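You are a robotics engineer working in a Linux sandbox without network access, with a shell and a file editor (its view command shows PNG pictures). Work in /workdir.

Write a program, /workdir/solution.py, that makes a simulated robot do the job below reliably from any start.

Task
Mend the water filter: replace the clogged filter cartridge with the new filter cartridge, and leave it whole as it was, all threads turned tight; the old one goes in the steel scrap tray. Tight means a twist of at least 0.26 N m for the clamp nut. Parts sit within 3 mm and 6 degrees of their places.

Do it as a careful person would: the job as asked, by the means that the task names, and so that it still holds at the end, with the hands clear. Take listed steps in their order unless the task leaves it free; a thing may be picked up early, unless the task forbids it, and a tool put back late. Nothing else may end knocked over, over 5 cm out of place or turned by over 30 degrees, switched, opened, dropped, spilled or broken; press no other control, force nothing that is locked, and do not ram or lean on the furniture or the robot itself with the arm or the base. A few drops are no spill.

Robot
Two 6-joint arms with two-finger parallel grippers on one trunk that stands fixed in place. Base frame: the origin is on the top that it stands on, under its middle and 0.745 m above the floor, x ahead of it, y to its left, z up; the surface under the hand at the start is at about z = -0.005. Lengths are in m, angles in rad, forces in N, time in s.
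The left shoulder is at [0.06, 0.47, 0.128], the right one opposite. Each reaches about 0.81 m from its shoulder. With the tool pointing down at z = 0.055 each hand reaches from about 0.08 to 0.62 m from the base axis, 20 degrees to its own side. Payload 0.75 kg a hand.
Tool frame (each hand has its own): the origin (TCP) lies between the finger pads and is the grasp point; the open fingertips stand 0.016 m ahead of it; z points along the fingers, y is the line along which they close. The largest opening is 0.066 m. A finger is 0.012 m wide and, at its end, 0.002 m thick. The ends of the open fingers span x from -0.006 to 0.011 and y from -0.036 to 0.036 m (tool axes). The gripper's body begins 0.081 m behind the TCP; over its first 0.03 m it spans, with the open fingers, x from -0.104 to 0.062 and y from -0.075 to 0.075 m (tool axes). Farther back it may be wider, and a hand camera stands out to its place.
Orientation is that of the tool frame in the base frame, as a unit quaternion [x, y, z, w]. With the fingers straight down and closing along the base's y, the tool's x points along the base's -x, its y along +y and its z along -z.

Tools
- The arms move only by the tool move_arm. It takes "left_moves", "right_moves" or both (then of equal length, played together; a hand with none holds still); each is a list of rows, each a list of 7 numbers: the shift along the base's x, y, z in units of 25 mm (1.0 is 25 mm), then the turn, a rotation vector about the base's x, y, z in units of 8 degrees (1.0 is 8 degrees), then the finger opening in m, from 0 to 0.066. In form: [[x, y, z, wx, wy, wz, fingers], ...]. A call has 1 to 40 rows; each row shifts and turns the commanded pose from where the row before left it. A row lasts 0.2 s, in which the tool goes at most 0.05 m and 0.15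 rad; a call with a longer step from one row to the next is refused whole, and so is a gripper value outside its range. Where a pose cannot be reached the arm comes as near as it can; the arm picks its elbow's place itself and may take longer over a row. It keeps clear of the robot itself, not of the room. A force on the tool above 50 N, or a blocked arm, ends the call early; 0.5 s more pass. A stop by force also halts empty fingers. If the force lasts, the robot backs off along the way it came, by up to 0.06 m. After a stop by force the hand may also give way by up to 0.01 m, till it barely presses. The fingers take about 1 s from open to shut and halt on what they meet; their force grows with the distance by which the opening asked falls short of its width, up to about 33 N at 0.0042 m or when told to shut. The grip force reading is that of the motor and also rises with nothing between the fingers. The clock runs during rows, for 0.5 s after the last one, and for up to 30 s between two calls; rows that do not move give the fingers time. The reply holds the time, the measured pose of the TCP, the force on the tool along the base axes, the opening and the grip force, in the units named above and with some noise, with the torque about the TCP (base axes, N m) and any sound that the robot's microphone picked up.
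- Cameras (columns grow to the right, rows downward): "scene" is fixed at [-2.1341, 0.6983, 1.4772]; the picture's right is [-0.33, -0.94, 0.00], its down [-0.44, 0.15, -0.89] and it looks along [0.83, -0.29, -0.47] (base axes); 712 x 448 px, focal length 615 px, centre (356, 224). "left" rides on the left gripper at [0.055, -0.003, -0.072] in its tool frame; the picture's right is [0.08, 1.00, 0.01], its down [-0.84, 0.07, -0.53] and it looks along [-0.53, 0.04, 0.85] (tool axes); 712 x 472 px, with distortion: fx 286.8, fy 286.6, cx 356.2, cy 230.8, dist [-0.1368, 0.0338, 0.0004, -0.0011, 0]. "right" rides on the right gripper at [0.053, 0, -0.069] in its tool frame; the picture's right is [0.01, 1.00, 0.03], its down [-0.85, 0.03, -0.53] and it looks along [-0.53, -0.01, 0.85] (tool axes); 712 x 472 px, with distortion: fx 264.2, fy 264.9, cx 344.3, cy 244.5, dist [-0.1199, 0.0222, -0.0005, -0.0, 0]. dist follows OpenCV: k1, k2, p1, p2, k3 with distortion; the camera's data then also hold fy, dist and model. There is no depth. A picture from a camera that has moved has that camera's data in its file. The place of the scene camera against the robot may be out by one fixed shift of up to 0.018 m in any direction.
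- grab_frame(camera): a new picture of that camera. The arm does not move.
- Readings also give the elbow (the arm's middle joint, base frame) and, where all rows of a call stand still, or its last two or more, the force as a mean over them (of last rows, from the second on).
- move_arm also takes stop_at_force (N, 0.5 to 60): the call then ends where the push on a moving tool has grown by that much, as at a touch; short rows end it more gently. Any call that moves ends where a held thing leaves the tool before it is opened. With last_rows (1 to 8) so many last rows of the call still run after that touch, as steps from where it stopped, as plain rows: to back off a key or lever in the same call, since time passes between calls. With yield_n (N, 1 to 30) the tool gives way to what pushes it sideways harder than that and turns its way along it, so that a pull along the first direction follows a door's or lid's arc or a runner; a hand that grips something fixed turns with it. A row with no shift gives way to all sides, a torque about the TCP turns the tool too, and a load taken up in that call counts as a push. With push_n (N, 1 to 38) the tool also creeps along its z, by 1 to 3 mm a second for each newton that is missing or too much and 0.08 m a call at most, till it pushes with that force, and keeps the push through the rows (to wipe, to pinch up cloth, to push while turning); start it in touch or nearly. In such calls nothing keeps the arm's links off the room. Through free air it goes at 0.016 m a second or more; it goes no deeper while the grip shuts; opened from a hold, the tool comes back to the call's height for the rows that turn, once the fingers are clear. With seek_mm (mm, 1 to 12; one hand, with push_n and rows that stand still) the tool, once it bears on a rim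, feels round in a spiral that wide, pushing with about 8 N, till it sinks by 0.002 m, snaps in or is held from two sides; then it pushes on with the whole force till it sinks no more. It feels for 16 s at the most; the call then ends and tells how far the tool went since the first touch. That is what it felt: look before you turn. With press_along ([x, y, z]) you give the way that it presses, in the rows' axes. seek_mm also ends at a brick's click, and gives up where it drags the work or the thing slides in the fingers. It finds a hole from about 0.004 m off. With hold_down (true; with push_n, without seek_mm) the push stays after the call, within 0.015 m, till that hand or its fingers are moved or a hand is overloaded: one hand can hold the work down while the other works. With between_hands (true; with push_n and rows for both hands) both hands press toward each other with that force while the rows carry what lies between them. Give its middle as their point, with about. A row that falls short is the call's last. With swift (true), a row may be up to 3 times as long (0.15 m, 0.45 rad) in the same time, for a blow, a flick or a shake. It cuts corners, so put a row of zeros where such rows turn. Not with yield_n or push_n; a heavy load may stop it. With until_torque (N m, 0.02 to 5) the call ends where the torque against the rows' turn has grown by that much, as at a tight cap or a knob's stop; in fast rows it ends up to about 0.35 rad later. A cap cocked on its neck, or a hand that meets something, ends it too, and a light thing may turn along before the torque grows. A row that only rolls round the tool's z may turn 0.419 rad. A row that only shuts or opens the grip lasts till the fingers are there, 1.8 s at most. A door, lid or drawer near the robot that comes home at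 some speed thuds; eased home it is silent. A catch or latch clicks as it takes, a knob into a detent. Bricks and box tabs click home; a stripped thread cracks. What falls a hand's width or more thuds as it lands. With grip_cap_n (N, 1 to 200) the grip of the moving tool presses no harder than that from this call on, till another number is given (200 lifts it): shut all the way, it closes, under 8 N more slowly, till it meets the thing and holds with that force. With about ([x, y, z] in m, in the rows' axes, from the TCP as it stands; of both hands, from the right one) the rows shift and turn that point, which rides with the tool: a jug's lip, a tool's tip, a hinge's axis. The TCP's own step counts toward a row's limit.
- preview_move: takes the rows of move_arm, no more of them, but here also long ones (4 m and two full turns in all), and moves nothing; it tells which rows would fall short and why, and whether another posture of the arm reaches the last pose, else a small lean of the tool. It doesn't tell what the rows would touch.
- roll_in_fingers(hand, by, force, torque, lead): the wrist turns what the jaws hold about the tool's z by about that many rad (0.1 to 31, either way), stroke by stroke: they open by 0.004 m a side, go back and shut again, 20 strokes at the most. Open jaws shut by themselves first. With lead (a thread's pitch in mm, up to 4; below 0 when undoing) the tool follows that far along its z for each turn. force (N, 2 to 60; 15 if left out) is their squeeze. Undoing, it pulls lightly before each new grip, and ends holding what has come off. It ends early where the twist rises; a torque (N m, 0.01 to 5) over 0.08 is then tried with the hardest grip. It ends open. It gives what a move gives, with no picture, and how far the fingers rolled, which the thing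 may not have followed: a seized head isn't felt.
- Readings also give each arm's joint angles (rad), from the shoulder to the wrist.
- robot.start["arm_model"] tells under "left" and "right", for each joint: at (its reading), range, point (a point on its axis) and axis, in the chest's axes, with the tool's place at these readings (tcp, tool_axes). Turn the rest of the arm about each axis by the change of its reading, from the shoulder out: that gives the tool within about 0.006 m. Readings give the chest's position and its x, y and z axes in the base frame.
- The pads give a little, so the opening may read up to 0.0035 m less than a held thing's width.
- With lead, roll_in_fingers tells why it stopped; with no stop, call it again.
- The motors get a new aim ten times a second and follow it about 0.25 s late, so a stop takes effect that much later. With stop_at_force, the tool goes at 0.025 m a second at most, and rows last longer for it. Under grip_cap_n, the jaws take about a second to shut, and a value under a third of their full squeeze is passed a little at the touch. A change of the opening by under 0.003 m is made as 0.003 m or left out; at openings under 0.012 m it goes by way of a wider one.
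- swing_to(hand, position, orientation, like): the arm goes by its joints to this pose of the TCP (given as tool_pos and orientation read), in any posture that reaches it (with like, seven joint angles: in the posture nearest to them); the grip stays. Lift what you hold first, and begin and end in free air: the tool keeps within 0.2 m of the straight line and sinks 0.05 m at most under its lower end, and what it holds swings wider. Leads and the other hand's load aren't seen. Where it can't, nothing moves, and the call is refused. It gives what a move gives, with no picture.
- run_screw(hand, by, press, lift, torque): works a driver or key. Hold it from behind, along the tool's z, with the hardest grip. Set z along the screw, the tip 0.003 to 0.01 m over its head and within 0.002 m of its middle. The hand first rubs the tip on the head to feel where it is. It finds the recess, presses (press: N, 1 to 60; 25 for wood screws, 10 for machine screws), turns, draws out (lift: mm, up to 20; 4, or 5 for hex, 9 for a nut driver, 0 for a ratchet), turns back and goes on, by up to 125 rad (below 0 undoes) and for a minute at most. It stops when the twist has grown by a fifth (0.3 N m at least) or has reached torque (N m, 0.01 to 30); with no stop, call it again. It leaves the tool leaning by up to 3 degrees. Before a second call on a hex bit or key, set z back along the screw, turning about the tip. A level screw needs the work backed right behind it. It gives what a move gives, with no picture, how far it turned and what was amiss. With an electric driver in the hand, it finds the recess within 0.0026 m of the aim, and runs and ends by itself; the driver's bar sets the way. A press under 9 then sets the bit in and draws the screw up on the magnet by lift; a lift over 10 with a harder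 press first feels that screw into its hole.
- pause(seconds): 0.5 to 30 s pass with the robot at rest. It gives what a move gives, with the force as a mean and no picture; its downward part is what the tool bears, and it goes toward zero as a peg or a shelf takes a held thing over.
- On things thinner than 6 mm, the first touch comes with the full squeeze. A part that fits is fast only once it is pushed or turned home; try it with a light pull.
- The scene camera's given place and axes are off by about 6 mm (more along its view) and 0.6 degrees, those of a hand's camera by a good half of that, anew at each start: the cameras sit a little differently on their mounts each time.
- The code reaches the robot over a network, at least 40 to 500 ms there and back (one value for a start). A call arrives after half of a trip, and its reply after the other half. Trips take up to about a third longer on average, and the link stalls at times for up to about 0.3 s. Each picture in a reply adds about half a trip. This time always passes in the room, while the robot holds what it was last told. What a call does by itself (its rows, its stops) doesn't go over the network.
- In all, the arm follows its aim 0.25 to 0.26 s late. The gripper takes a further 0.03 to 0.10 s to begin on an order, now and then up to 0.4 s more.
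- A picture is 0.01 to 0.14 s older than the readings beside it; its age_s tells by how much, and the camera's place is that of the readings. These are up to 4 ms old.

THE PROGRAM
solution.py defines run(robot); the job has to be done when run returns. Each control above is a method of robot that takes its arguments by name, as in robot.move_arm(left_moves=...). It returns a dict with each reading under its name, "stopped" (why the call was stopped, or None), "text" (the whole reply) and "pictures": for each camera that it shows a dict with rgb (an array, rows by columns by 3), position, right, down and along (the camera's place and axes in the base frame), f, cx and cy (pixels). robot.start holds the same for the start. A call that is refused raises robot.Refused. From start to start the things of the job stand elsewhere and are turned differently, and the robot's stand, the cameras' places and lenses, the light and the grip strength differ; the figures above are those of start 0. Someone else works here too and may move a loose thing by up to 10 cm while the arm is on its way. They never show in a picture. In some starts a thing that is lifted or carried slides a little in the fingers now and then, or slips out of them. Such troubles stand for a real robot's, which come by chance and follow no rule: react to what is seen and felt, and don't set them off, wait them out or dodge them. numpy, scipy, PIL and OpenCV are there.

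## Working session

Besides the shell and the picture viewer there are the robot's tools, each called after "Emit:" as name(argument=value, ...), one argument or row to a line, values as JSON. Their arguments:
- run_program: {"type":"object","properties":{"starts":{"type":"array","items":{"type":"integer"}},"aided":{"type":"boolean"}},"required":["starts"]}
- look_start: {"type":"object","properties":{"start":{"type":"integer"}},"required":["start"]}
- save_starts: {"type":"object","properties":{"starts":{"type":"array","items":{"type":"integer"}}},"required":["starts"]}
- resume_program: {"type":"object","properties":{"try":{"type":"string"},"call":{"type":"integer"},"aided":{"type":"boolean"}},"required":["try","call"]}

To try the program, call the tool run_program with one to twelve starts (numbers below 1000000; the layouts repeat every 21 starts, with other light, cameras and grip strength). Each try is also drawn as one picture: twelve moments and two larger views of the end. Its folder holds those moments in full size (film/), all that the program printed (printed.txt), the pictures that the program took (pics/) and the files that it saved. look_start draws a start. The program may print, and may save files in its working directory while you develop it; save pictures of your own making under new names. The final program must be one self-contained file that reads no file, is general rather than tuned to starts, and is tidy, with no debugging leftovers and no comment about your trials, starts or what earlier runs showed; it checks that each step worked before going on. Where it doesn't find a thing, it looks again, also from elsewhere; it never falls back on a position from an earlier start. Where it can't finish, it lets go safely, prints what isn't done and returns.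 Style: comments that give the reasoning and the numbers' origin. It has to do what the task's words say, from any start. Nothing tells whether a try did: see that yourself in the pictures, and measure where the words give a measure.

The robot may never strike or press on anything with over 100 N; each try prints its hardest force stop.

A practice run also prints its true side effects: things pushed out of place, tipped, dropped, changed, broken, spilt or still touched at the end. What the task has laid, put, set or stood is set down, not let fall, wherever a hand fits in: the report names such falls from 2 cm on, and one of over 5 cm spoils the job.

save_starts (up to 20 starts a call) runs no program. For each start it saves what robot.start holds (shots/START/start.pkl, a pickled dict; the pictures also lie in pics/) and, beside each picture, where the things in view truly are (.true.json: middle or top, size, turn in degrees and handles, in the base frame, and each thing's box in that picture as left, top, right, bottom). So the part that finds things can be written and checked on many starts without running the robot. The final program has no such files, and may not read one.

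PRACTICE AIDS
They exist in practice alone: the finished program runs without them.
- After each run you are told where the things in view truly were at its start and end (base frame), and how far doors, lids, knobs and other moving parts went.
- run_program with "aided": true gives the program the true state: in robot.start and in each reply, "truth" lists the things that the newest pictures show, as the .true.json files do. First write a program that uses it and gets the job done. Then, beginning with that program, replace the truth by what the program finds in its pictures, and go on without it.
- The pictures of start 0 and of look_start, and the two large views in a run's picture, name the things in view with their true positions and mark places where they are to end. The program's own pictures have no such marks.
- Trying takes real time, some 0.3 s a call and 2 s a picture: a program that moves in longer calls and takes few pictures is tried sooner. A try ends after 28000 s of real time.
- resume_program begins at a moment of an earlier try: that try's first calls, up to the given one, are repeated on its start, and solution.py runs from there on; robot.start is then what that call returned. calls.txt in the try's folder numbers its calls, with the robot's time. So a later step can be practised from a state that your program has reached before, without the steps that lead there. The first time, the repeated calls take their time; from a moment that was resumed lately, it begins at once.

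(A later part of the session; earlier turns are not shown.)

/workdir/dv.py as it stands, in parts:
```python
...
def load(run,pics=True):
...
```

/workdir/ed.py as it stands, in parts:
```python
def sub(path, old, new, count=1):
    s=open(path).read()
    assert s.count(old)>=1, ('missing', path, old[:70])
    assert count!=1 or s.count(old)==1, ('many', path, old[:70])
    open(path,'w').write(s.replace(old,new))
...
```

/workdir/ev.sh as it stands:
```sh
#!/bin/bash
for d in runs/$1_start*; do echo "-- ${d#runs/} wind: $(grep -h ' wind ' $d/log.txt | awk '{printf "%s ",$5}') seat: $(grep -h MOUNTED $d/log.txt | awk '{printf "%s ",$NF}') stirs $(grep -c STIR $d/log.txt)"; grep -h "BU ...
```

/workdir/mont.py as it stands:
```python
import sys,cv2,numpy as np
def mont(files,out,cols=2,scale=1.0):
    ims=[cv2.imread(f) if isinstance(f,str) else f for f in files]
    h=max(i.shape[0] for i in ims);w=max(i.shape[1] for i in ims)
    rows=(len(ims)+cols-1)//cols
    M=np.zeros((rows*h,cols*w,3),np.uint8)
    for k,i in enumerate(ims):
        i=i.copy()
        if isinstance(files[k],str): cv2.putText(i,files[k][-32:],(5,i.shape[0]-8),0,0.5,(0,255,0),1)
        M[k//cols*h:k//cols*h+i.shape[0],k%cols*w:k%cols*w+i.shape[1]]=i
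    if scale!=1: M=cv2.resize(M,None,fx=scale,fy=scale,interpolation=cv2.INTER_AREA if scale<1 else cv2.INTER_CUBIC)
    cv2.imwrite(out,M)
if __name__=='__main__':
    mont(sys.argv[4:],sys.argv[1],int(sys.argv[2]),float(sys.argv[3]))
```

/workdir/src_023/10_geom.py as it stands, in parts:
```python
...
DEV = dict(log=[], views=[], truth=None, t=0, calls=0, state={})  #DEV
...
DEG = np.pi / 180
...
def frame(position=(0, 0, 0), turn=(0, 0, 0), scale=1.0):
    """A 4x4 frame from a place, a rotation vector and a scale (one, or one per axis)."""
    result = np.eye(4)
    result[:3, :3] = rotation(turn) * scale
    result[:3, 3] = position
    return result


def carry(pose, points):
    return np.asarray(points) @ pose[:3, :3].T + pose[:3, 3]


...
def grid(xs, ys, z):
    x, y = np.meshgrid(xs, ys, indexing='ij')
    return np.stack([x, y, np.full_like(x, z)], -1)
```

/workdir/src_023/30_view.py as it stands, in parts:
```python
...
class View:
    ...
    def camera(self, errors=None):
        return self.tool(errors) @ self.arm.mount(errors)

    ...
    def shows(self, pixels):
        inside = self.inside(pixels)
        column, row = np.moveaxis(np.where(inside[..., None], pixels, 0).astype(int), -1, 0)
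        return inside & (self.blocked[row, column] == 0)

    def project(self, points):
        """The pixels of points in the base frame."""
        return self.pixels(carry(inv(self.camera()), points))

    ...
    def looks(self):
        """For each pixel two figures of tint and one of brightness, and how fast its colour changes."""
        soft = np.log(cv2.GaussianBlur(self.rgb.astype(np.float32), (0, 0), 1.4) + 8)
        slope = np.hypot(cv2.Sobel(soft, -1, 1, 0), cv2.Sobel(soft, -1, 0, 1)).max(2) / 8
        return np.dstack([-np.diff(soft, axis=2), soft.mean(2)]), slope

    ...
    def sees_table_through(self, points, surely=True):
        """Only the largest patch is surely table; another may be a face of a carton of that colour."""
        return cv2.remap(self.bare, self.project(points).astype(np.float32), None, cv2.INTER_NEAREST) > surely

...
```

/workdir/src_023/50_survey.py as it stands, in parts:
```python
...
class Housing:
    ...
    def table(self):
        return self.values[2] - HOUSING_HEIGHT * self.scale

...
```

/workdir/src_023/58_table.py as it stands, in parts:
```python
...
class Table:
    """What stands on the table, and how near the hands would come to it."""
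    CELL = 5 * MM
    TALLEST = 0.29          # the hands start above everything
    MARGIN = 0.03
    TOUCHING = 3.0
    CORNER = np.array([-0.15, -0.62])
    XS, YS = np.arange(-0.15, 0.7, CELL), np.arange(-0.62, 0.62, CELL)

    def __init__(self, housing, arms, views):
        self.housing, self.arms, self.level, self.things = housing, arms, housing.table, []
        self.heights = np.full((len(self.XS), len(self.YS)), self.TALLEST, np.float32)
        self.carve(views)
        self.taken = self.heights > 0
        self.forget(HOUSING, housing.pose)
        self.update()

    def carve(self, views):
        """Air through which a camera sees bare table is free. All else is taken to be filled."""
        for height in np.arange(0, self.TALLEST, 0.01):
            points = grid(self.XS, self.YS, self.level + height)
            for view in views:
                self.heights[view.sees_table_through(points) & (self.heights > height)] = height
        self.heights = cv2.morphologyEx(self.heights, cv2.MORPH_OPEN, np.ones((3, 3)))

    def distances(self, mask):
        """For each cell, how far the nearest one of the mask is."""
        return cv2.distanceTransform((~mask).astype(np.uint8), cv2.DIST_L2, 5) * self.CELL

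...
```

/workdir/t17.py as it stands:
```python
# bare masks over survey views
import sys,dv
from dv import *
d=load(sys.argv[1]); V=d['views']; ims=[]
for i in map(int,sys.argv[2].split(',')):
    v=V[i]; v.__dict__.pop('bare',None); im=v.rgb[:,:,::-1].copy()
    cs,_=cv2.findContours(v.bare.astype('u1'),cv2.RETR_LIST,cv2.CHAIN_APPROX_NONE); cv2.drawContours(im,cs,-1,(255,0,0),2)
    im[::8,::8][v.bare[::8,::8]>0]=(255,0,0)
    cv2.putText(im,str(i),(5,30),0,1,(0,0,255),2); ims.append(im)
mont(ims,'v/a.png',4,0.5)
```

Emit:
run_program(
  starts=[144,145,146,147,148,149,150,151,152,153,154,175],
)

```text
start 144: the program ran to its end; ended at 855 s after 531 calls; force stops 0; side effects: none; picture: runs/025_start144/film.png
truly, at the start (base frame, m): filter cartridge middle [0.103, -0.077, 0.028], turned -97.0 degrees; baffle disc middle [0.139, 0.164, 0.113], turned -88.0 degrees; filter bowl middle [0.139, 0.164, 0.087], turned -88.0 degrees; sealing collar middle [0.139, 0.164, 0.134], turned -88.0 degrees; clamp nut middle [0.139, 0.164, 0.152], turned 136.0 degrees; clogged filter cartridge middle [0.139, 0.164, 0.076], turned -88.0 degrees; steel scrap tray top [0.21, -0.155, 0.003], turned 69.0 degrees; leaflet middle [0.476, -0.376, 0.138], turned -84.0 degrees; polish remover pump middle [0.193, -0.652, 0.074], turned -49.0 degrees
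truly, at the end (base frame, m): filter cartridge middle [0.139, 0.164, 0.076], turned -81.0 degrees; baffle disc middle [0.139, 0.164, 0.113], turned -69.0 degrees; filter bowl middle [0.14, 0.165, 0.087], turned -88.0 degrees; sealing collar middle [0.139, 0.165, 0.134], turned -179.0 degrees; clamp nut middle [0.139, 0.164, 0.151], turned -89.0 degrees; clogged filter cartridge middle [0.208, -0.156, 0.032], turned -88.0 degrees; steel scrap tray top [0.21, -0.155, 0.003], turned 69.0 degrees; steel scrap tray middle [0.21, -0.155, 0.013], turned 69.0 degrees; leaflet middle [0.476, -0.376, 0.138], turned -84.0 degrees
The filter is mended; the clamp nut bore a twist of 0.62 N m.

start 145: the program ran to its end; ended at 1104 s after 662 calls; force stops 0; side effects: none; picture: runs/025_start145/film.png
truly, at the start (base frame, m): filter cartridge middle [0.332, -0.105, 0.021], turned 56.0 degrees; baffle disc middle [0.201, 0.137, 0.109], turned -89.0 degrees; filter bowl middle [0.201, 0.137, 0.083], turned -89.0 degrees; sealing collar middle [0.201, 0.137, 0.131], turned -89.0 degrees; clamp nut middle [0.201, 0.137, 0.149], turned -89.0 degrees; clogged filter cartridge middle [0.201, 0.137, 0.071], turned -89.0 degrees; steel scrap tray top [0.064, -0.257, -0.004], turned -86.0 degrees; steel scrap tray middle [0.064, -0.257, 0.007], turned -86.0 degrees
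truly, at the end (base frame, m): filter cartridge middle [0.201, 0.137, 0.071], turned -36.0 degrees; baffle disc middle [0.2, 0.137, 0.109], turned -81.0 degrees; filter bowl middle [0.201, 0.137, 0.083], turned -88.0 degrees; sealing collar middle [0.201, 0.137, 0.131], turned -76.0 degrees; clamp nut middle [0.201, 0.137, 0.149], turned -143.0 degrees; clogged filter cartridge middle [0.065, -0.254, 0.025], turned 6.0 degrees; steel scrap tray top [0.064, -0.256, -0.004], turned -86.0 degrees; steel scrap tray middle [0.064, -0.256, 0.007], turned -86.0 degrees
The filter is mended; the clamp nut bore a twist of 0.66 N m.

start 146: the program ran to its end; ended at 1131 s after 627 calls; force stops 0; side effects: none; picture: runs/025_start146/film.png
truly, at the start (base frame, m): filter cartridge middle [0.321, 0.023, 0.019], turned -9.0 degrees; baffle disc middle [0.254, 0.173, 0.095], turned -92.0 degrees; filter bowl middle [0.254, 0.173, 0.072], turned -92.0 degrees; sealing collar middle [0.254, 0.173, 0.114], turned -92.0 degrees; clamp nut middle [0.254, 0.173, 0.131], turned 58.0 degrees; clogged filter cartridge middle [0.254, 0.173, 0.062], turned -92.0 degrees; steel scrap tray top [0.099, -0.284, -0.003], turned -91.0 degrees; steel scrap tray middle [0.099, -0.284, 0.008], turned -91.0 degrees
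truly, at the end (base frame, m): filter cartridge middle [0.254, 0.174, 0.062], turned 110.0 degrees; baffle disc middle [0.254, 0.174, 0.095], turned -121.0 degrees; filter bowl middle [0.254, 0.174, 0.072], turned -92.0 degrees; sealing collar middle [0.254, 0.174, 0.114], turned -91.0 degrees; clamp nut middle [0.254, 0.173, 0.129], turned -23.0 degrees; clogged filter cartridge middle [0.104, -0.273, 0.023], turned -95.0 degrees; steel scrap tray top [0.099, -0.284, -0.003], turned -91.0 degrees; steel scrap tray middle [0.099, -0.284, 0.008], turned -91.0 degrees; leaflet middle [0.536, -0.437, 0.127], turned -93.0 degrees
The filter is mended; the clamp nut bore a twist of 0.61 N m.

start 147: the program ran to its end; ended at 1088 s after 596 calls; force stops 0; side effects: none; picture: runs/025_start147/film.png
truly, at the start (base frame, m): filter cartridge middle [0.059, -0.102, 0.024], turned 166.0 degrees; baffle disc middle [0.19, 0.074, 0.108], turned -83.0 degrees; filter bowl middle [0.19, 0.074, 0.083], turned -83.0 degrees; sealing collar middle [0.19, 0.074, 0.13], turned -83.0 degrees; clamp nut middle [0.19, 0.074, 0.148], turned -101.0 degrees; clogged filter cartridge middle [0.19, 0.074, 0.071], turned -83.0 degrees; steel scrap tray top [0.331, -0.188, -0.001], turned 95.0 degrees; steel scrap tray middle [0.331, -0.188, 0.011], turned 95.0 degrees
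truly, at the end (base frame, m): filter cartridge middle [0.19, 0.073, 0.071], turned 106.0 degrees; baffle disc middle [0.19, 0.073, 0.108], turned -83.0 degrees; filter bowl middle [0.19, 0.074, 0.083], turned -84.0 degrees; clamp nut middle [0.19, 0.074, 0.147], turned 92.0 degrees; clogged filter cartridge middle [0.33, -0.188, 0.028], turned 7.0 degrees; steel scrap tray top [0.331, -0.188, -0.001], turned 95.0 degrees; steel scrap tray middle [0.331, -0.188, 0.011], turned 95.0 degrees
The filter is mended; the clamp nut bore a twist of 0.57 N m.

start 148: the program ran to its end; ended at 950 s after 591 calls; force stops 0; side effects: none; picture: runs/025_start148/film.png
truly, at the start (base frame, m): filter cartridge middle [0.31, 0.006, 0.025], turned -33.0 degrees; baffle disc middle [0.155, 0.098, 0.102], turned -84.0 degrees; filter bowl middle [0.155, 0.098, 0.079], turned -84.0 degrees; sealing collar middle [0.155, 0.098, 0.122], turned -84.0 degrees; clamp nut middle [0.155, 0.098, 0.137], turned -84.0 degrees; clogged filter cartridge middle [0.155, 0.098, 0.069], turned -84.0 degrees; steel scrap tray top [0.175, -0.184, 0.004], turned 138.0 degrees; steel scrap tray middle [0.175, -0.184, 0.015], turned 138.0 degrees; leaflet middle [0.433, -0.393, 0.124], turned -75.0 degrees
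truly, at the end (base frame, m): filter cartridge middle [0.155, 0.098, 0.069], turned -32.0 degrees; baffle disc middle [0.155, 0.098, 0.102], turned -82.0 degrees; filter bowl middle [0.155, 0.099, 0.079], turned -83.0 degrees; sealing collar middle [0.155, 0.099, 0.122], turned -83.0 degrees; clamp nut middle [0.155, 0.098, 0.137], turned 4.0 degrees; clogged filter cartridge middle [0.172, -0.185, 0.03], turned 81.0 degrees; steel scrap tray top [0.175, -0.184, 0.004], turned 138.0 degrees; leaflet middle [0.433, -0.393, 0.124], turned -75.0 degrees; steel scrap tray middle [0.175, -0.184, 0.015], turned 138.0 degrees
The filter is mended; the clamp nut bore a twist of 0.51 N m.

start 149: the program ran to its end; ended at 1228 s after 616 calls; force stops 0; side effects: none; picture: runs/025_start149/film.png
truly, at the start (base frame, m): filter cartridge middle [0.163, -0.042, 0.024], turned -36.0 degrees; baffle disc middle [0.15, 0.182, 0.104], turned -83.0 degrees; filter bowl middle [0.15, 0.182, 0.08], turned -83.0 degrees; sealing collar middle [0.15, 0.182, 0.124], turned -83.0 degrees; clamp nut middle [0.15, 0.182, 0.143], turned -113.0 degrees; clogged filter cartridge middle [0.15, 0.182, 0.069], turned -83.0 degrees; steel scrap tray top [0.276, -0.313, 0.001], turned -68.0 degrees; aloe wax refill middle [0.187, 0.312, 0.05], turned 179.0 degrees; leaflet middle [0.468, -0.423, 0.122], turned -86.0 degrees; steel scrap tray middle [0.276, -0.313, 0.011], turned -68.0 degrees
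truly, at the end (base frame, m): filter cartridge middle [0.15, 0.183, 0.069], turned -7.0 degrees; baffle disc middle [0.149, 0.183, 0.104], turned -101.0 degrees; filter bowl middle [0.15, 0.183, 0.08], turned -77.0 degrees; sealing collar middle [0.15, 0.182, 0.124], turned -68.0 degrees; clamp nut middle [0.15, 0.182, 0.141], turned -89.0 degrees; clogged filter cartridge middle [0.278, -0.306, 0.028], turned 101.0 degrees; steel scrap tray top [0.276, -0.313, 0.001], turned -68.0 degrees; aloe wax refill middle [0.187, 0.312, 0.05], turned 179.0 degrees; steel scrap tray middle [0.276, -0.313, 0.011], turned -68.0 degrees; leaflet middle [0.468, -0.423, 0.122], turned -86.0 degrees
The filter is mended; the clamp nut bore a twist of 0.58 N m.

start 150: the program ran to its end; ended at 993 s after 606 calls; force stops 0; side effects: none; picture: runs/025_start150/film.png
truly, at the start (base frame, m): filter cartridge middle [0.087, 0.089, 0.018], turned 171.0 degrees; baffle disc middle [0.172, 0.167, 0.1], turned -95.0 degrees; filter bowl middle [0.172, 0.167, 0.075], turned -95.0 degrees; sealing collar middle [0.172, 0.167, 0.12], turned -95.0 degrees; clamp nut middle [0.172, 0.167, 0.139], turned 38.0 degrees; clogged filter cartridge middle [0.172, 0.167, 0.064], turned -95.0 degrees; steel scrap tray top [0.024, -0.263, -0.005], turned -77.0 degrees; leaflet middle [0.381, -0.394, 0.133], turned -90.0 degrees; lotion bottle middle [0.141, -0.673, 0.081], turned -44.0 degrees
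truly, at the end (base frame, m): filter cartridge middle [0.171, 0.167, 0.064], turned 6.0 degrees; baffle disc middle [0.171, 0.167, 0.1], turned -97.0 degrees; filter bowl middle [0.171, 0.167, 0.075], turned -97.0 degrees; sealing collar middle [0.171, 0.167, 0.12], turned -124.0 degrees; clamp nut middle [0.172, 0.167, 0.137], turned -29.0 degrees; clogged filter cartridge middle [0.025, -0.269, 0.022], turned -9.0 degrees; steel scrap tray top [0.024, -0.263, -0.005], turned -77.0 degrees; leaflet middle [0.381, -0.394, 0.133], turned -90.0 degrees; steel scrap tray middle [0.024, -0.263, 0.006], turned -77.0 degrees
The filter is mended; the clamp nut bore a twist of 0.60 N m.

start 151: the program ran to its end; ended at 1013 s after 597 calls; force stops 0; side effects: none; picture: runs/025_start151/film.png
truly, at the start (base frame, m): filter cartridge middle [0.061, -0.086, 0.027], turned 165.0 degrees; baffle disc middle [0.105, 0.233, 0.112], turned -88.0 degrees; filter bowl middle [0.105, 0.233, 0.087], turned -88.0 degrees; clamp nut middle [0.105, 0.233, 0.151], turned -88.0 degrees; clogged filter cartridge middle [0.105, 0.233, 0.075], turned -88.0 degrees; leaflet middle [0.372, -0.361, 0.141], turned -85.0 degrees; steel scrap tray middle [0.137, -0.274, 0.014], turned -86.0 degrees
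truly, at the end (base frame, m): filter cartridge middle [0.106, 0.233, 0.075], turned 150.0 degrees; baffle disc middle [0.105, 0.233, 0.112], turned -88.0 degrees; filter bowl middle [0.105, 0.233, 0.087], turned -85.0 degrees; clamp nut middle [0.105, 0.233, 0.151], turned 85.0 degrees; clogged filter cartridge middle [0.138, -0.28, 0.031], turned 16.0 degrees; steel scrap tray top [0.137, -0.274, 0.003], turned -86.0 degrees; leaflet middle [0.372, -0.361, 0.141], turned -85.0 degrees; steel scrap tray middle [0.137, -0.274, 0.014], turned -86.0 degrees
The filter is mended; the clamp nut bore a twist of 0.57 N m.

start 152: the program ran to its end; ended at 998 s after 681 calls; force stops 0; side effects: none; picture: runs/025_start152/film.png
truly, at the start (base frame, m): filter cartridge middle [0.321, -0.048, 0.024], turned -39.0 degrees; baffle disc middle [0.171, 0.075, 0.102], turned -88.0 degrees; filter bowl middle [0.171, 0.075, 0.078], turned -88.0 degrees; sealing collar middle [0.171, 0.075, 0.121], turned -88.0 degrees; clamp nut middle [0.171, 0.075, 0.137], turned -88.0 degrees; clogged filter cartridge middle [0.171, 0.075, 0.068], turned -88.0 degrees; steel scrap tray middle [0.114, -0.178, 0.014], turned -56.0 degrees
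truly, at the end (base frame, m): filter cartridge middle [0.172, 0.076, 0.068], turned -41.0 degrees; baffle disc middle [0.171, 0.075, 0.102], turned -89.0 degrees; filter bowl middle [0.171, 0.076, 0.078], turned -88.0 degrees; sealing collar middle [0.171, 0.075, 0.121], turned -87.0 degrees; clamp nut middle [0.171, 0.075, 0.137], turned -119.0 degrees; clogged filter cartridge middle [0.113, -0.178, 0.028], turned -87.0 degrees; steel scrap tray top [0.114, -0.178, 0.002], turned -56.0 degrees; steel scrap tray middle [0.114, -0.178, 0.014], turned -56.0 degrees; leaflet middle [0.511, -0.475, 0.135], turned -81.0 degrees
The filter is mended; the clamp nut bore a twist of 0.59 N m.

start 153: the program ran to its end; ended at 1046 s after 587 calls; force stops 0; side effects: none; picture: runs/025_start153/film.png
truly, at the start (base frame, m): filter cartridge middle [0.103, 0.088, 0.018], turned -17.0 degrees; baffle disc middle [0.209, 0.106, 0.098], turned -92.0 degrees; filter bowl middle [0.209, 0.106, 0.074], turned -92.0 degrees; sealing collar middle [0.209, 0.106, 0.118], turned -92.0 degrees; clamp nut middle [0.209, 0.106, 0.134], turned -92.0 degrees; clogged filter cartridge middle [0.209, 0.106, 0.063], turned -92.0 degrees; steel scrap tray top [0.229, -0.2, -0.005], turned -131.0 degrees; leaflet middle [0.492, -0.425, 0.126], turned -97.0 degrees; steel scrap tray middle [0.229, -0.2, 0.005], turned -131.0 degrees
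truly, at the end (base frame, m): filter cartridge middle [0.209, 0.106, 0.063], turned -166.0 degrees; baffle disc middle [0.209, 0.105, 0.098], turned -106.0 degrees; filter bowl middle [0.21, 0.106, 0.074], turned -92.0 degrees; sealing collar middle [0.209, 0.106, 0.118], turned -94.0 degrees; clamp nut middle [0.209, 0.106, 0.134], turned -19.0 degrees; clogged filter cartridge middle [0.228, -0.199, 0.022], turned -96.0 degrees; steel scrap tray top [0.229, -0.2, -0.005], turned -131.0 degrees; steel scrap tray middle [0.229, -0.2, 0.005], turned -131.0 degrees; leaflet middle [0.492, -0.425, 0.126], turned -97.0 degrees
The filter is mended; the clamp nut bore a twist of 0.61 N m.

start 154: the program ran to its end; ended at 1061 s after 656 calls; force stops 0; side effects: strip box tipped; strip box was pushed out of place; picture: runs/025_start154/film.png
truly, at the start (base frame, m): filter cartridge middle [0.182, -0.17, 0.025], turned 83.0 degrees; baffle disc middle [0.208, 0.102, 0.111], turned -96.0 degrees; filter bowl middle [0.208, 0.102, 0.085], turned -96.0 degrees; sealing collar middle [0.208, 0.102, 0.133], turned -96.0 degrees; clamp nut middle [0.208, 0.102, 0.152], turned 49.0 degrees; clogged filter cartridge middle [0.208, 0.102, 0.074], turned -96.0 degrees; steel scrap tray top [0.216, -0.341, -0.001], turned -110.0 degrees; strip box middle [0.432, 0.153, 0.095], turned 20.0 degrees; after-wax oil bottle middle [0.317, 0.279, 0.049], turned 47.0 degrees; steel scrap tray middle [0.216, -0.341, 0.009], turned -110.0 degrees; leaflet middle [0.4, -0.498, 0.133], turned -95.0 degrees
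truly, at the end (base frame, m): filter cartridge middle [0.207, 0.102, 0.074], turned -5.0 degrees; baffle disc middle [0.208, 0.102, 0.111], turned -99.0 degrees; filter bowl middle [0.207, 0.102, 0.085], turned -52.0 degrees; sealing collar middle [0.208, 0.102, 0.133], turned -83.0 degrees; clamp nut middle [0.208, 0.102, 0.151], turned -129.0 degrees; clogged filter cartridge middle [0.218, -0.337, 0.028], turned -173.0 degrees; steel scrap tray top [0.216, -0.341, -0.001], turned -110.0 degrees; after-wax oil bottle middle [0.317, 0.279, 0.049], turned 47.0 degrees; steel scrap tray middle [0.216, -0.341, 0.009], turned -110.0 degrees; leaflet middle [0.4, -0.498, 0.133], turned -95.0 degrees; strip box middle [0.307, -0.034, 0.04], turned 4.0 degrees
The filter is mended; the clamp nut bore a twist of 0.65 N m.

start 175: the program ran to its end; ended at 1582 s after 841 calls; force stops 0; side effects: none; picture: runs/025_start175/film.png
truly, at the start (base frame, m): filter cartridge middle [0.182, -0.17, 0.025], turned 83.0 degrees; baffle disc middle [0.208, 0.102, 0.111], turned -96.0 degrees; filter bowl middle [0.208, 0.102, 0.085], turned -96.0 degrees; sealing collar middle [0.208, 0.102, 0.133], turned -96.0 degrees; clamp nut middle [0.208, 0.102, 0.152], turned 49.0 degrees; clogged filter cartridge middle [0.208, 0.102, 0.074], turned -96.0 degrees; steel scrap tray top [0.216, -0.341, -0.001], turned -110.0 degrees; strip box middle [0.432, 0.153, 0.095], turned 20.0 degrees; after-wax oil bottle middle [0.317, 0.279, 0.049], turned 47.0 degrees; steel scrap tray middle [0.216, -0.341, 0.009], turned -110.0 degrees; leaflet middle [0.4, -0.498, 0.133], turned -95.0 degrees
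truly, at the end (base frame, m): filter cartridge middle [0.207, 0.101, 0.074], turned 82.0 degrees; baffle disc middle [0.207, 0.101, 0.111], turned -81.0 degrees; filter bowl middle [0.207, 0.102, 0.085], turned -44.0 degrees; clamp nut middle [0.208, 0.102, 0.151], turned -111.0 degrees; clogged filter cartridge middle [0.215, -0.337, 0.028], turned -23.0 degrees; after-wax oil bottle middle [0.317, 0.279, 0.049], turned 47.0 degrees; steel scrap tray middle [0.216, -0.341, 0.009], turned -110.0 degrees; strip box middle [0.432, 0.153, 0.095], turned 20.0 degrees; leaflet middle [0.4, -0.498, 0.133], turned -95.0 degrees
The filter is mended; the clamp nut bore a twist of 0.57 N m.
```

```bash
cd /workdir && ./ev.sh 025 110 7 | sed 's/wind:.*seat/seat/' | grep -B1 "^\[" | grep -v "^--$"; grep "travel\|=====" runs/025_start154/log.txt | sed 's/  */ /g' | cut -c1-80 | head -42; python3 - <<'E'
import cv2,dv
from dv import *
im=cv2.imread('runs/025_start154/film.png')[:600]; ims=[]
for r in ('025_start154','025_start175'):
    h=load(r,False)['state']['job'].table.heights; m=cv2.applyColorMap((h/0.29*255).clip(0,255).astype('u1'),cv2.COLORMAP_JET); m[h==0]=255; ims.append(cv2.resize(m[::-1,::-1],(640,438),interpolation=0)[60:360])
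cv2.imwrite('v/a.png',np.vstack([im,np.hstack(ims)]))
E
```

```text
-- 025_start145 seat: 0.0 0.5 0.5 0.8 1.0  stirs 3
[232 v37] MISHAP the clogged cartridge slipped out of the fingers
[395 v60] SEARCH baffle disc 1 14 2.16 [488.9 259.8 -3.2] 1 
-- 025_start146 seat: 1.3 0.4 0.6 0.6 -0.2  stirs 0
[248 v42] MISHAP the clogged cartridge slipped out of the fingers
[256 v45] SEARCH clogged cartridge 1 14 1.78 [ 225.2 -111.2 8.5] 89 
[281 v49] PASS clogged cartridge -98 0.8 [ 0. 1.1 -1.5] [-0. -0. 0.] [ 1.009 0.148 1.136 0.44 1.234 -0.611] [ 
-- 025_start149 seat: 1.8 -1.2 0.2 -1.2 -1.2  stirs 0
[179 v33] MISHAP the baffle disc slipped out of the fingers
[287 v52] SEARCH new cartridge 1 14 1.66 [ 80.6 -92.5 23.5] 2 
-- 025_start150 seat: -0.8 -0.1 -0.8 -0.3 -0.4  stirs 4
[427 v63] SEARCH sealing collar 1 14 1.46 [376.8 242.4 -1.8] 0 
-- 025_start153 seat: 1.3 0.4 1.8 1.3 0.8  stirs 10
[473 v68] MISHAP the clamp nut did not go down the rod
-- 025_start154 seat: 0.0 0.5 -0.4 -0.4 -0.5  stirs 0
[216 v38] BUMP left [334.8 -1.3 123.9] [ 3.1 -4.2 38. ]
[217 v38] MISHAP something is in the way of the left hand
[256 v43] TIGHT [0. 0. 0. 0. 0. 0. 1.1 2.4 2.4 2.5 3.9]
[295 v47] MISHAP the fingers missed the new cartridge
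[305 v51] SEARCH new cartridge 1 14 1.71 [ 98.9 -233.2 28.6] 6 
-- 025_start175 seat: 0.3 -0.9 -0.5 -0.4 -0.9  stirs 0
[158 v30] MISHAP the filter bowl slipped out of the fingers
[166 v33] SEARCH filter bowl 1 14 2.32 [407.7 308. 28.5] 89 
[292 v47] PASS filter bowl 96 0.65 [1.9 0.8 0.1] [ 0.1 -0.4 -0.4] [0.984 0.115 1.204 0.466 1.152 2.616] [ 0.89
[330 v50] MISHAP the filter bowl could not be taken
[42 75s v19] travel left [205.8 100.9 212.5] 0 cost 0.00 height 0.293
[44 92s v20] ===== undo_nut []
[44 92s v20] travel left [205.8 100.9 212.5] 0 cost 0.00 height 0.212
[98 200s v22] ===== park ['clamp nut']
[98 200s v22] travel left [490.4 300.2 55. ] 0 cost 0.00 height 0.199
[113 221s v24] ===== park ['sealing collar']
[113 221s v24] travel left [207.8 100.9 188.1] 0 cost 0.00 height 0.188
[126 240s v26] travel left [451.5 380. 56.3] 0 cost 0.10 height 0.214
[142 261s v28] ===== park ['filter bowl']
[142 261s v28] travel left [207.8 100.9 174.3] 0 cost 0.10 height 0.194
[157 284s v30] travel left [110.1 219.8 108.4] 0 cost 0.02 height 0.247
[172 304s v32] ===== park ['baffle disc']
[172 304s v32] travel left [207.8 100.9 168. ] 0 cost 0.11 height 0.188
[184 320s v34] travel left [572.4 259.9 61.5] 0 cost 0.10 height 0.217
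[199 340s v36] ===== scrap ['clogged cartridge']
[199 340s v36] travel left [207.8 100.9 151. ] 0 cost 0.13 height 0.151
[215 364s v38] travel left [331.7 0. 83.8] 0 cost 0.10 height 0.237
[217 370s v38] ===== scrap ['clogged cartridge']
[217 370s v38] travel left [ 88.5 100.9 83.8] 150 cost 502.52 height 0.344
[235 398s v40] travel left [220. 290. 350.] 0 cost 0.00 height 0.350
[237 408s v40] travel right [ 89.7 99.6 101. ] 150 cost 0.07 height 0.351
[254 433s v42] travel right [ 219.5 -187.1 340. ] -28 cost 0.19 height 0.340
[256 442s v43] travel right [ 212.9 -339.9 87.1] -60 cost 8.52 height 0.357
[279 471s v45] travel right [ 159.2 -300. 300. ] -29 cost 9.78 height 0.340
[281 475s v46] ===== mount ['new cartridge']
[281 475s v46] travel right [ 178.2 -170.1 106.1] -15 cost 0.05 height 0.304
[295 495s v47] ===== mount ['new cartridge']
[297 499s v47] travel right [ 178.6 -172.2 102.7] -15 cost 0.01 height 0.103
[299 502s v48] travel right [ 150. -170.2 300. ] -1 cost 0.00 height 0.300
[301 506s v49] travel right [ 154.8 -227.5 300. ] 69 cost 0.00 height 0.302
[303 510s v50] travel right [ 221.7 -211.3 300. ] 139 cost 0.00 height 0.303
[305 514s v51] travel right [ 97.6 -229.8 105.7] 120 cost 0.00 height 0.305
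[307 523s v52] travel right [ 99.9 -228.7 101.8] 75 cost 0.00 height 0.110
[321 542s v53] travel right [112.5 -78.6 84.2] 30 cost 0.18 height 0.104
[335 560s v55] travel right [ 220. -290. 350.] 0 cost 0.00 height 0.350
[336 565s v55] travel left [111.4 -79.3 102.7] 30 cost 0.00 height 0.351
[338 571s v56] travel left [111.9 -77.7 102.2] 45 cost 0.00 height 0.102
[352 588s v57] travel left [208.3 100.9 227.5] 0 cost 0.32 height 0.227
[388 633s v59] ===== mount ['baffle disc']
[388 633s v59] travel left [573. 259.2 61.8] 0 cost 0.30 height 0.250
[400 650s v61] travel left [209.1 100.8 206.6] 0 cost 0.03 height 0.207
[423 680s v63] ===== mount ['filter bowl']
```

View /workdir/v/a.png

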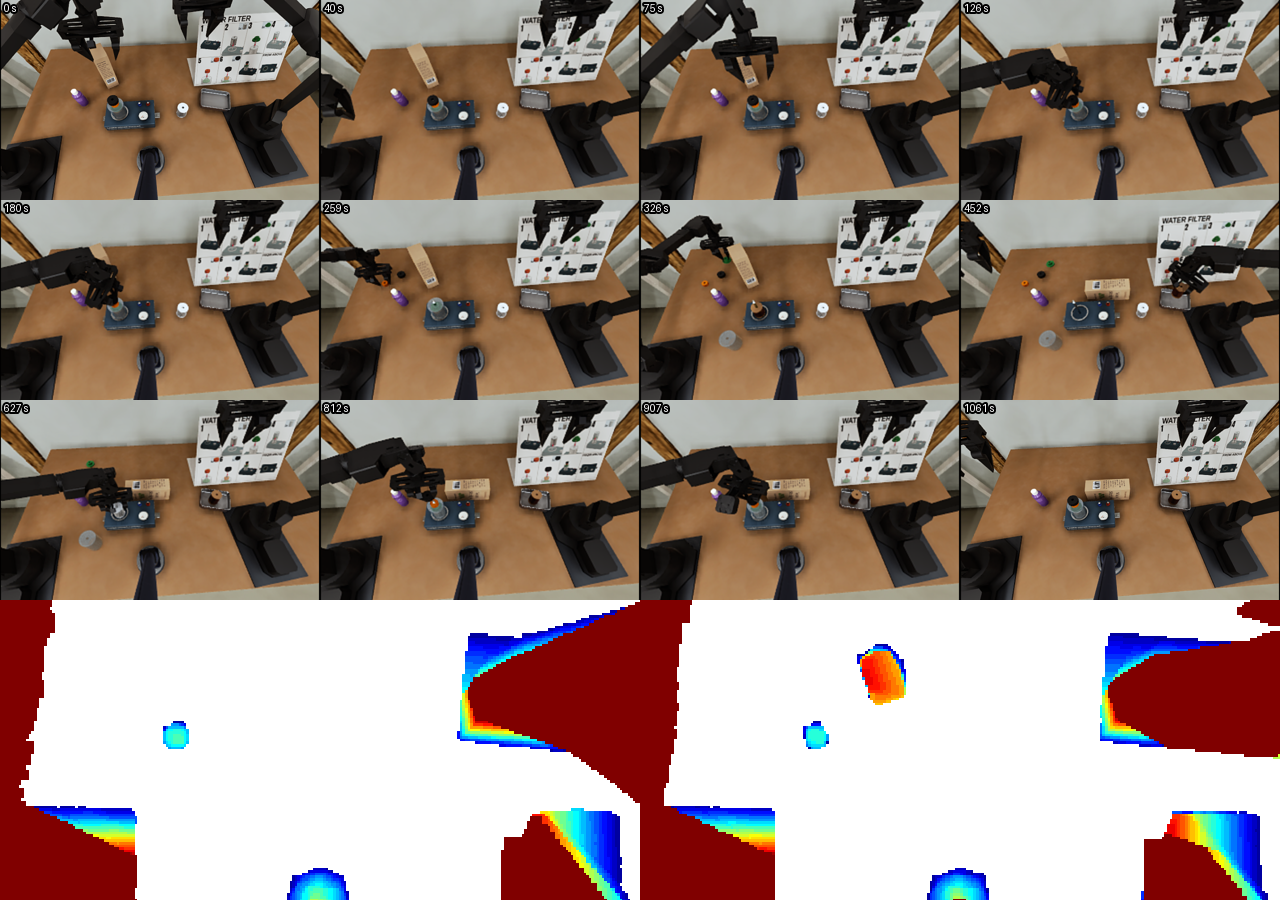

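```bash
cd /workdir && cat > t20.py <<'E'
import sys,dv
from dv import *
d=load('025_start154'); j=d['state']['job']; V=d['views'][:20]
T=Table(j.housing,j.arms,V); h=T.heights
print((h[102:132:2,142:166:2]*100).round().astype(int)[::-1,::-1])
P=carry(frame((0.432,0.153,-0.005),(0,0,20*DEG)),np.array(np.meshgrid(np.linspace(-.035,.035,5),np.linspace(-.015,.015,3),np.linspace(0.01,.18,8))).reshape(3,-1).T)
print([round(float(v.sees_table_through(P[None]).mean()),2) for v in V])
E
python3 t20.py; sed -i 's/v.bare.astype/(v.bare>1).astype/; s/v.bare\[::8,::8\]>0/v.bare[::8,::8]>1/' t17.py
```

```text
[[0 0 0 1 1 1 0 0 0 0 0 0]
 [0 0 0 1 2 2 2 2 1 0 0 0]
 [0 0 0 0 1 2 3 3 3 2 0 0]
 [0 0 0 0 0 1 3 3 3 2 0 0]
 [0 0 0 0 0 1 2 3 3 0 0 0]
 [0 0 0 0 0 1 2 3 3 1 0 0]
 [0 0 1 1 0 0 1 2 3 3 0 0]
 [0 0 1 1 0 0 1 2 3 3 0 0]
 [0 0 0 0 0 0 0 1 2 3 1 0]
 [0 0 0 2 2 0 1 2 3 3 3 0]
 [0 0 0 5 6 6 7 7 7 3 0 0]
 [0 0 0 6 7 7 7 7 7 0 0 0]
 [0 0 0 0 7 7 0 0 0 0 0 0]
 [0 0 0 0 0 0 0 0 0 0 0 0]
 [0 0 0 0 0 0 0 0 0 0 0 0]]
[0.0, 0.17, 0.0, 0.2, 0.0, 0.0, 0.0, 0.0, 0.0, 0.0, 0.0, 0.0, 0.0, 0.0, 0.61, 0.0, 0.0, 0.0, 0.0, 0.0]
```

```bash
cd /workdir && sed -i "s/mont(ims,'v\/a.png',4,0.5)/mont(ims,'v\/a.png',min(4,len(ims)),0.5 if len(ims)>3 else 0.62)/" t17.py && python3 t17.py 025_start154 1,3,14
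```

```text
(no output)
```

View /workdir/v/a.png

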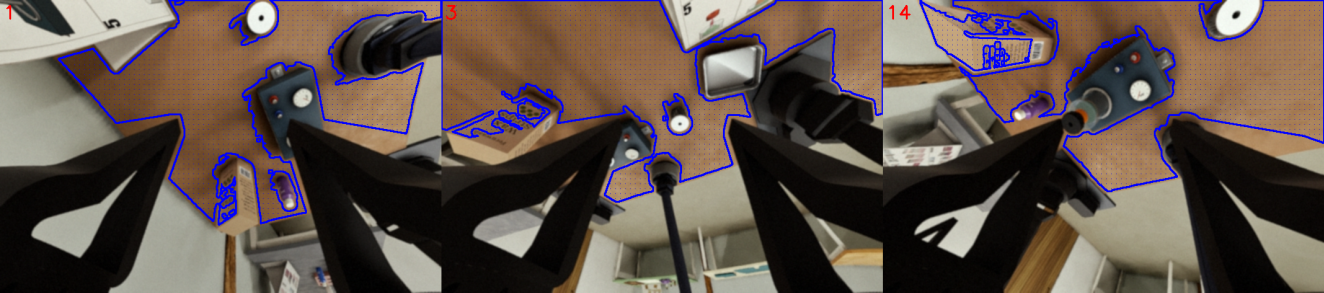

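```bash
cd /workdir && cat > t21.py <<'E'
import sys,dv
from dv import *
from multiprocessing import Pool
def strict(v,sl=0.02,k=7,grow=12):
    (looks, slope), usual = v.looks(), v.arm.table_looks
    main=(v.bare==2).astype('u1')
    lim=max(sl,2.5*np.median(slope[main>0]))
    core=cv2.erode(main*(cv2.blur(slope,(3,3))<lim),np.ones((k,k)))
    _,lab,st,_=cv2.connectedComponentsWithStats(core,connectivity=4)
    core=(lab==1+st[1:,4].argmax()).astype('u1')
    return 2*main*cv2.dilate(core,np.ones((2*grow+1,)*2)),np.median(slope[main>0])
def maps(j,V):
    Z=np.arange(0,0.29,0.01); F=np.zeros((len(Z),len(Table.XS),len(Table.YS)),'i1'); N=F.copy()
    for i,z in enumerate(Z):
        P=grid(Table.XS,Table.YS,j.housing.table+z)
        for v in V:
            px=v.project(P).astype('f4'); F[i]+=cv2.remap(v.bare,px,None,0)>1; N[i]+=v.shows(px)
    return F,N
def H(free): return cv2.morphologyEx(np.where(free.any(0),free.argmax(0)*0.01,0.29).astype('f4'),cv2.MORPH_OPEN,np.ones((3,3)))
def one(r):
    d=load(r); j=d['state']['job']; V=d['views'][:20]
    A=maps(j,V); S=[strict(v) for v in V]
    for v,s in zip(V,S): v.__dict__['bare']=s[0]
    P=carry(frame((0.432,0.153,-0.005),(0,0,20*DEG)),np.array(np.meshgrid(np.linspace(-.035,.035,5),np.linspace(-.015,.015,3),np.linspace(0.01,.18,8))).reshape(3,-1).T)
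    print(r,'slope',round(S[1][1],4),round(S[8][1],4),[round(float(v.sees_table_through(P[None]).mean()),2) for v in V if v.sees_table_through(P[None]).any()] if r[-3:] in('154','112','175') else '')
    return r,A,maps(j,V)
def pic(h):
    m=cv2.applyColorMap((h/0.29*255).clip(0,255).astype('u1'),cv2.COLORMAP_JET); m[h==0]=255; m[0]=0; return m[::-1,::-1][15:160,25:-25]
if __name__=='__main__':
    R=Pool(2).map(one,sys.argv[1:]); pickle.dump(R,open('/tmp/R.pkl','wb')); ims=[]
    for r,(F,N),(G,_) in R: ims+=[pic(H(x)) for x in (F>=1,F>=np.clip(N/5,1,2),F>=np.clip(N/4,1,3),G>=1,G>=np.clip(N/5,1,2))]
    mont(ims,'v/a.png',5,1.3)
E
python3 t21.py 025_start154 025_start175 018_start112 023_start123 023_start130 024_start142
```

```text
025_start154 slope 0.0098 0.0077 []
018_start112 slope 0.0099 0.0081 []
023_start130 slope 0.0071 0.0057 
025_start175 slope 0.0053 0.0056 []
023_start123 slope 0.0112 0.0086 
024_start142 slope 0.0074 0.0061 
```

View /workdir/v/a.png

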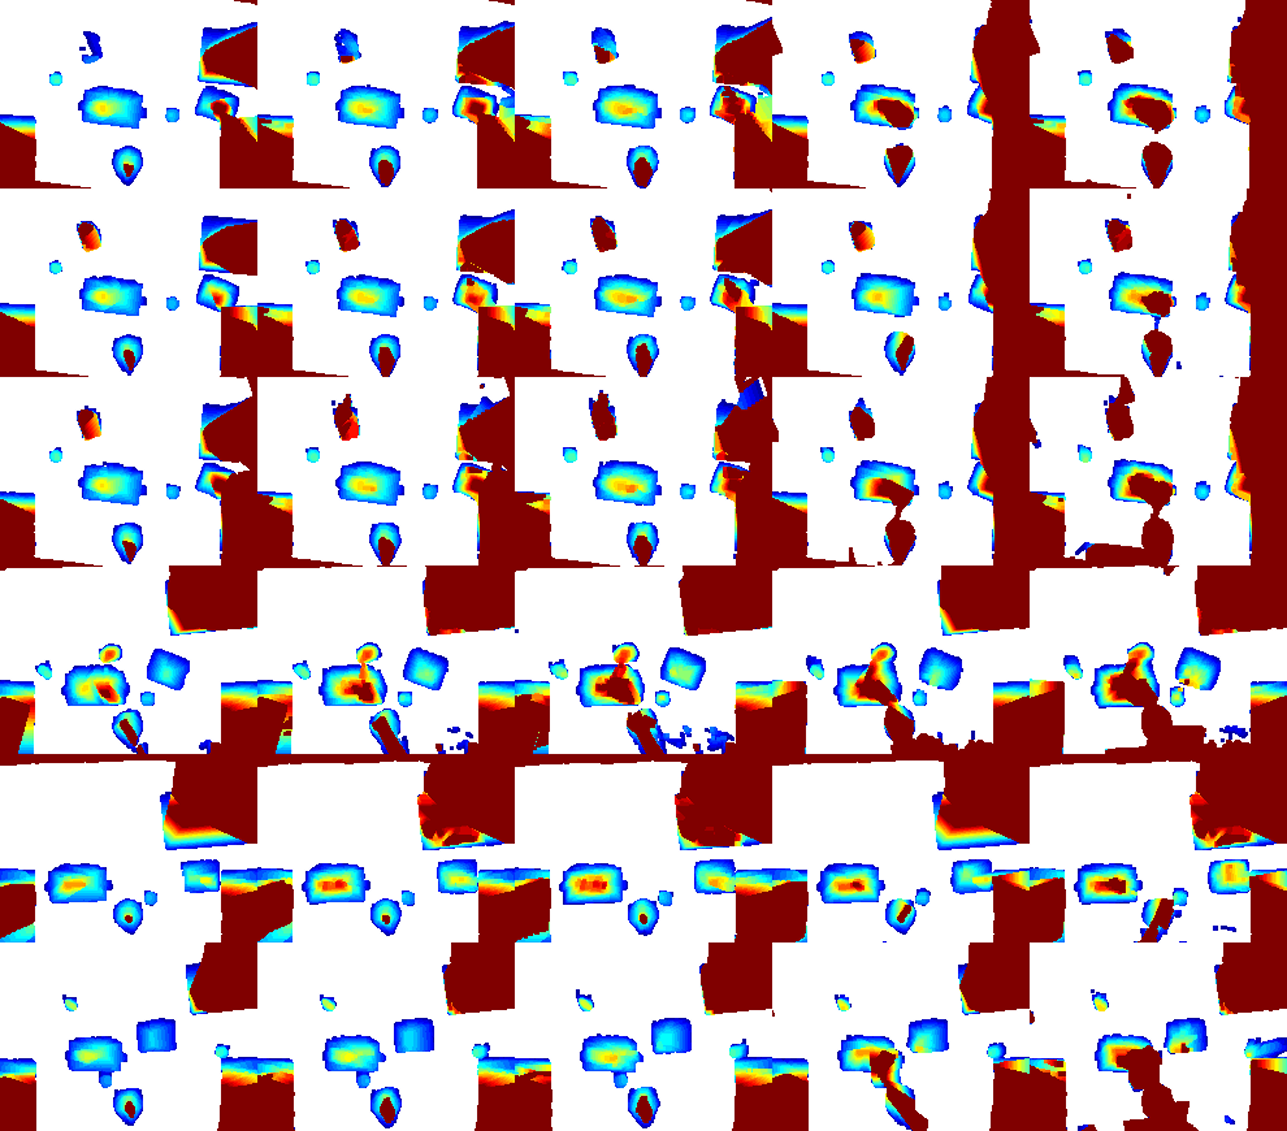

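```bash
cd /workdir && cp -r src src_025 && python3 - <<'E'
from ed import *
p='src/58_table.py'
sub(p,'''    XS, YS = np.arange(-0.15, 0.7, CELL), np.arange(-0.62, 0.62, CELL)
''','''    XS, YS = np.arange(-0.15, 0.7, CELL), np.arange(-0.62, 0.62, CELL)
    LAYERS = np.arange(0, TALLEST, 0.01)
''')
sub(p,'''        self.carve(views)
        self.taken = self.heights > 0
''','''        self.disguised = np.zeros(self.heights.shape, bool)
        self.carve(views)
        self.disguised = self.unmask(views)
        self.heights[self.disguised] = self.TALLEST
        self.taken = self.heights > 0
''')
sub(p,'''        for height in np.arange(0, self.TALLEST, 0.01):''','''        for height in self.LAYERS:''')
sub(p,'''& (self.heights > height)] = height''','''& (self.heights > height) & ~self.disguised] = height''')
sub(p,'''    def distances(self, mask):''','''    def cast(self, view, image, start, end):
        """A map that lies at one height, carried along a camera's rays to another."""
        eye = view.camera()[:3, 3] - (*self.CORNER, self.level)
        scale = (eye[2] - end) / (eye[2] - start)
        matrix = np.c_[scale * np.eye(2), (1 - scale) * eye[1::-1] / self.CELL]
        return cv2.warpAffine(image.astype(np.float32), matrix, image.shape[::-1], flags=cv2.INTER_NEAREST)

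    def unmask(self, views):
        """The cells of things that have the table's colour. One picture that takes such a thing for table
        carves it away, but the others then fail to show table where the map hides none, and outvote it."""
        floor, outline = grid(self.XS, self.YS, self.level), cv2.dilate(self.heights, np.ones((3, 3)))
        votes = np.zeros((len(self.LAYERS), *self.heights.shape))
        for view in views:
            hidden = np.any([self.cast(view, outline, height, 0) > height for height in self.LAYERS], axis=0)
            amiss = view.shows(view.project(floor)) & ~hidden & ~view.sees_table_through(floor, surely=False)
            vote = 1.0 * amiss - view.sees_table_through(floor)
            votes += [self.cast(view, vote, 0, height) for height in self.LAYERS]
        DEV['votes'] = votes  #DEV
        return self.distances(np.sum(votes >= 2, axis=0) >= 4) < 0.015

    def distances(self, mask):''')
E
./build.sh; cat > t22.py <<'E'
import sys,dv
from dv import *
from multiprocessing import Pool
def one(r):
    try: d=load(r)
    except Exception: return
    j=d['state']['job']; T=Table(j.housing,j.arms,d['views'][:20]); T.disguised[:]=False; T.heights[:]=.29; T.carve(d['views'][:20])
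    return r,DEV['votes'].astype('i1'),T.heights
if __name__=='__main__':
    R=[x for x in Pool(2).map(one,[p[5:] for a in sys.argv[1:] for p in sorted(glob.glob('runs/'+a))]) if x]; pickle.dump(R,open('/tmp/R.pkl','wb'))
E
cat > t23.py <<'E'
import pickle,cv2,numpy as np,sys
from mont import mont
R=pickle.load(open('/tmp/R.pkl','rb')); ims=[]
for r,v,h in R[:int(sys.argv[1])]:
    c=(v>=2).sum(0); m=cv2.applyColorMap((c*25).clip(0,255).astype('u1'),cv2.COLORMAP_JET); m[c==0]=255; m[(c==0)&(h>0)]=190; m=m[::-1,::-1].copy(); cv2.putText(m,r[9:],(3,14),0,.45,(0,0,0)); ims.append(m)
mont(ims,'v/a.png',4,1.3)
E
time python3 t22.py 025_start154 025_start175 018_start112 022_start112 023_start123 023_start130 024_start142 014_start18; python3 t23.py 8
```

```text
real	0m14.036s
user	0m26.717s
sys	0m0.565s
```

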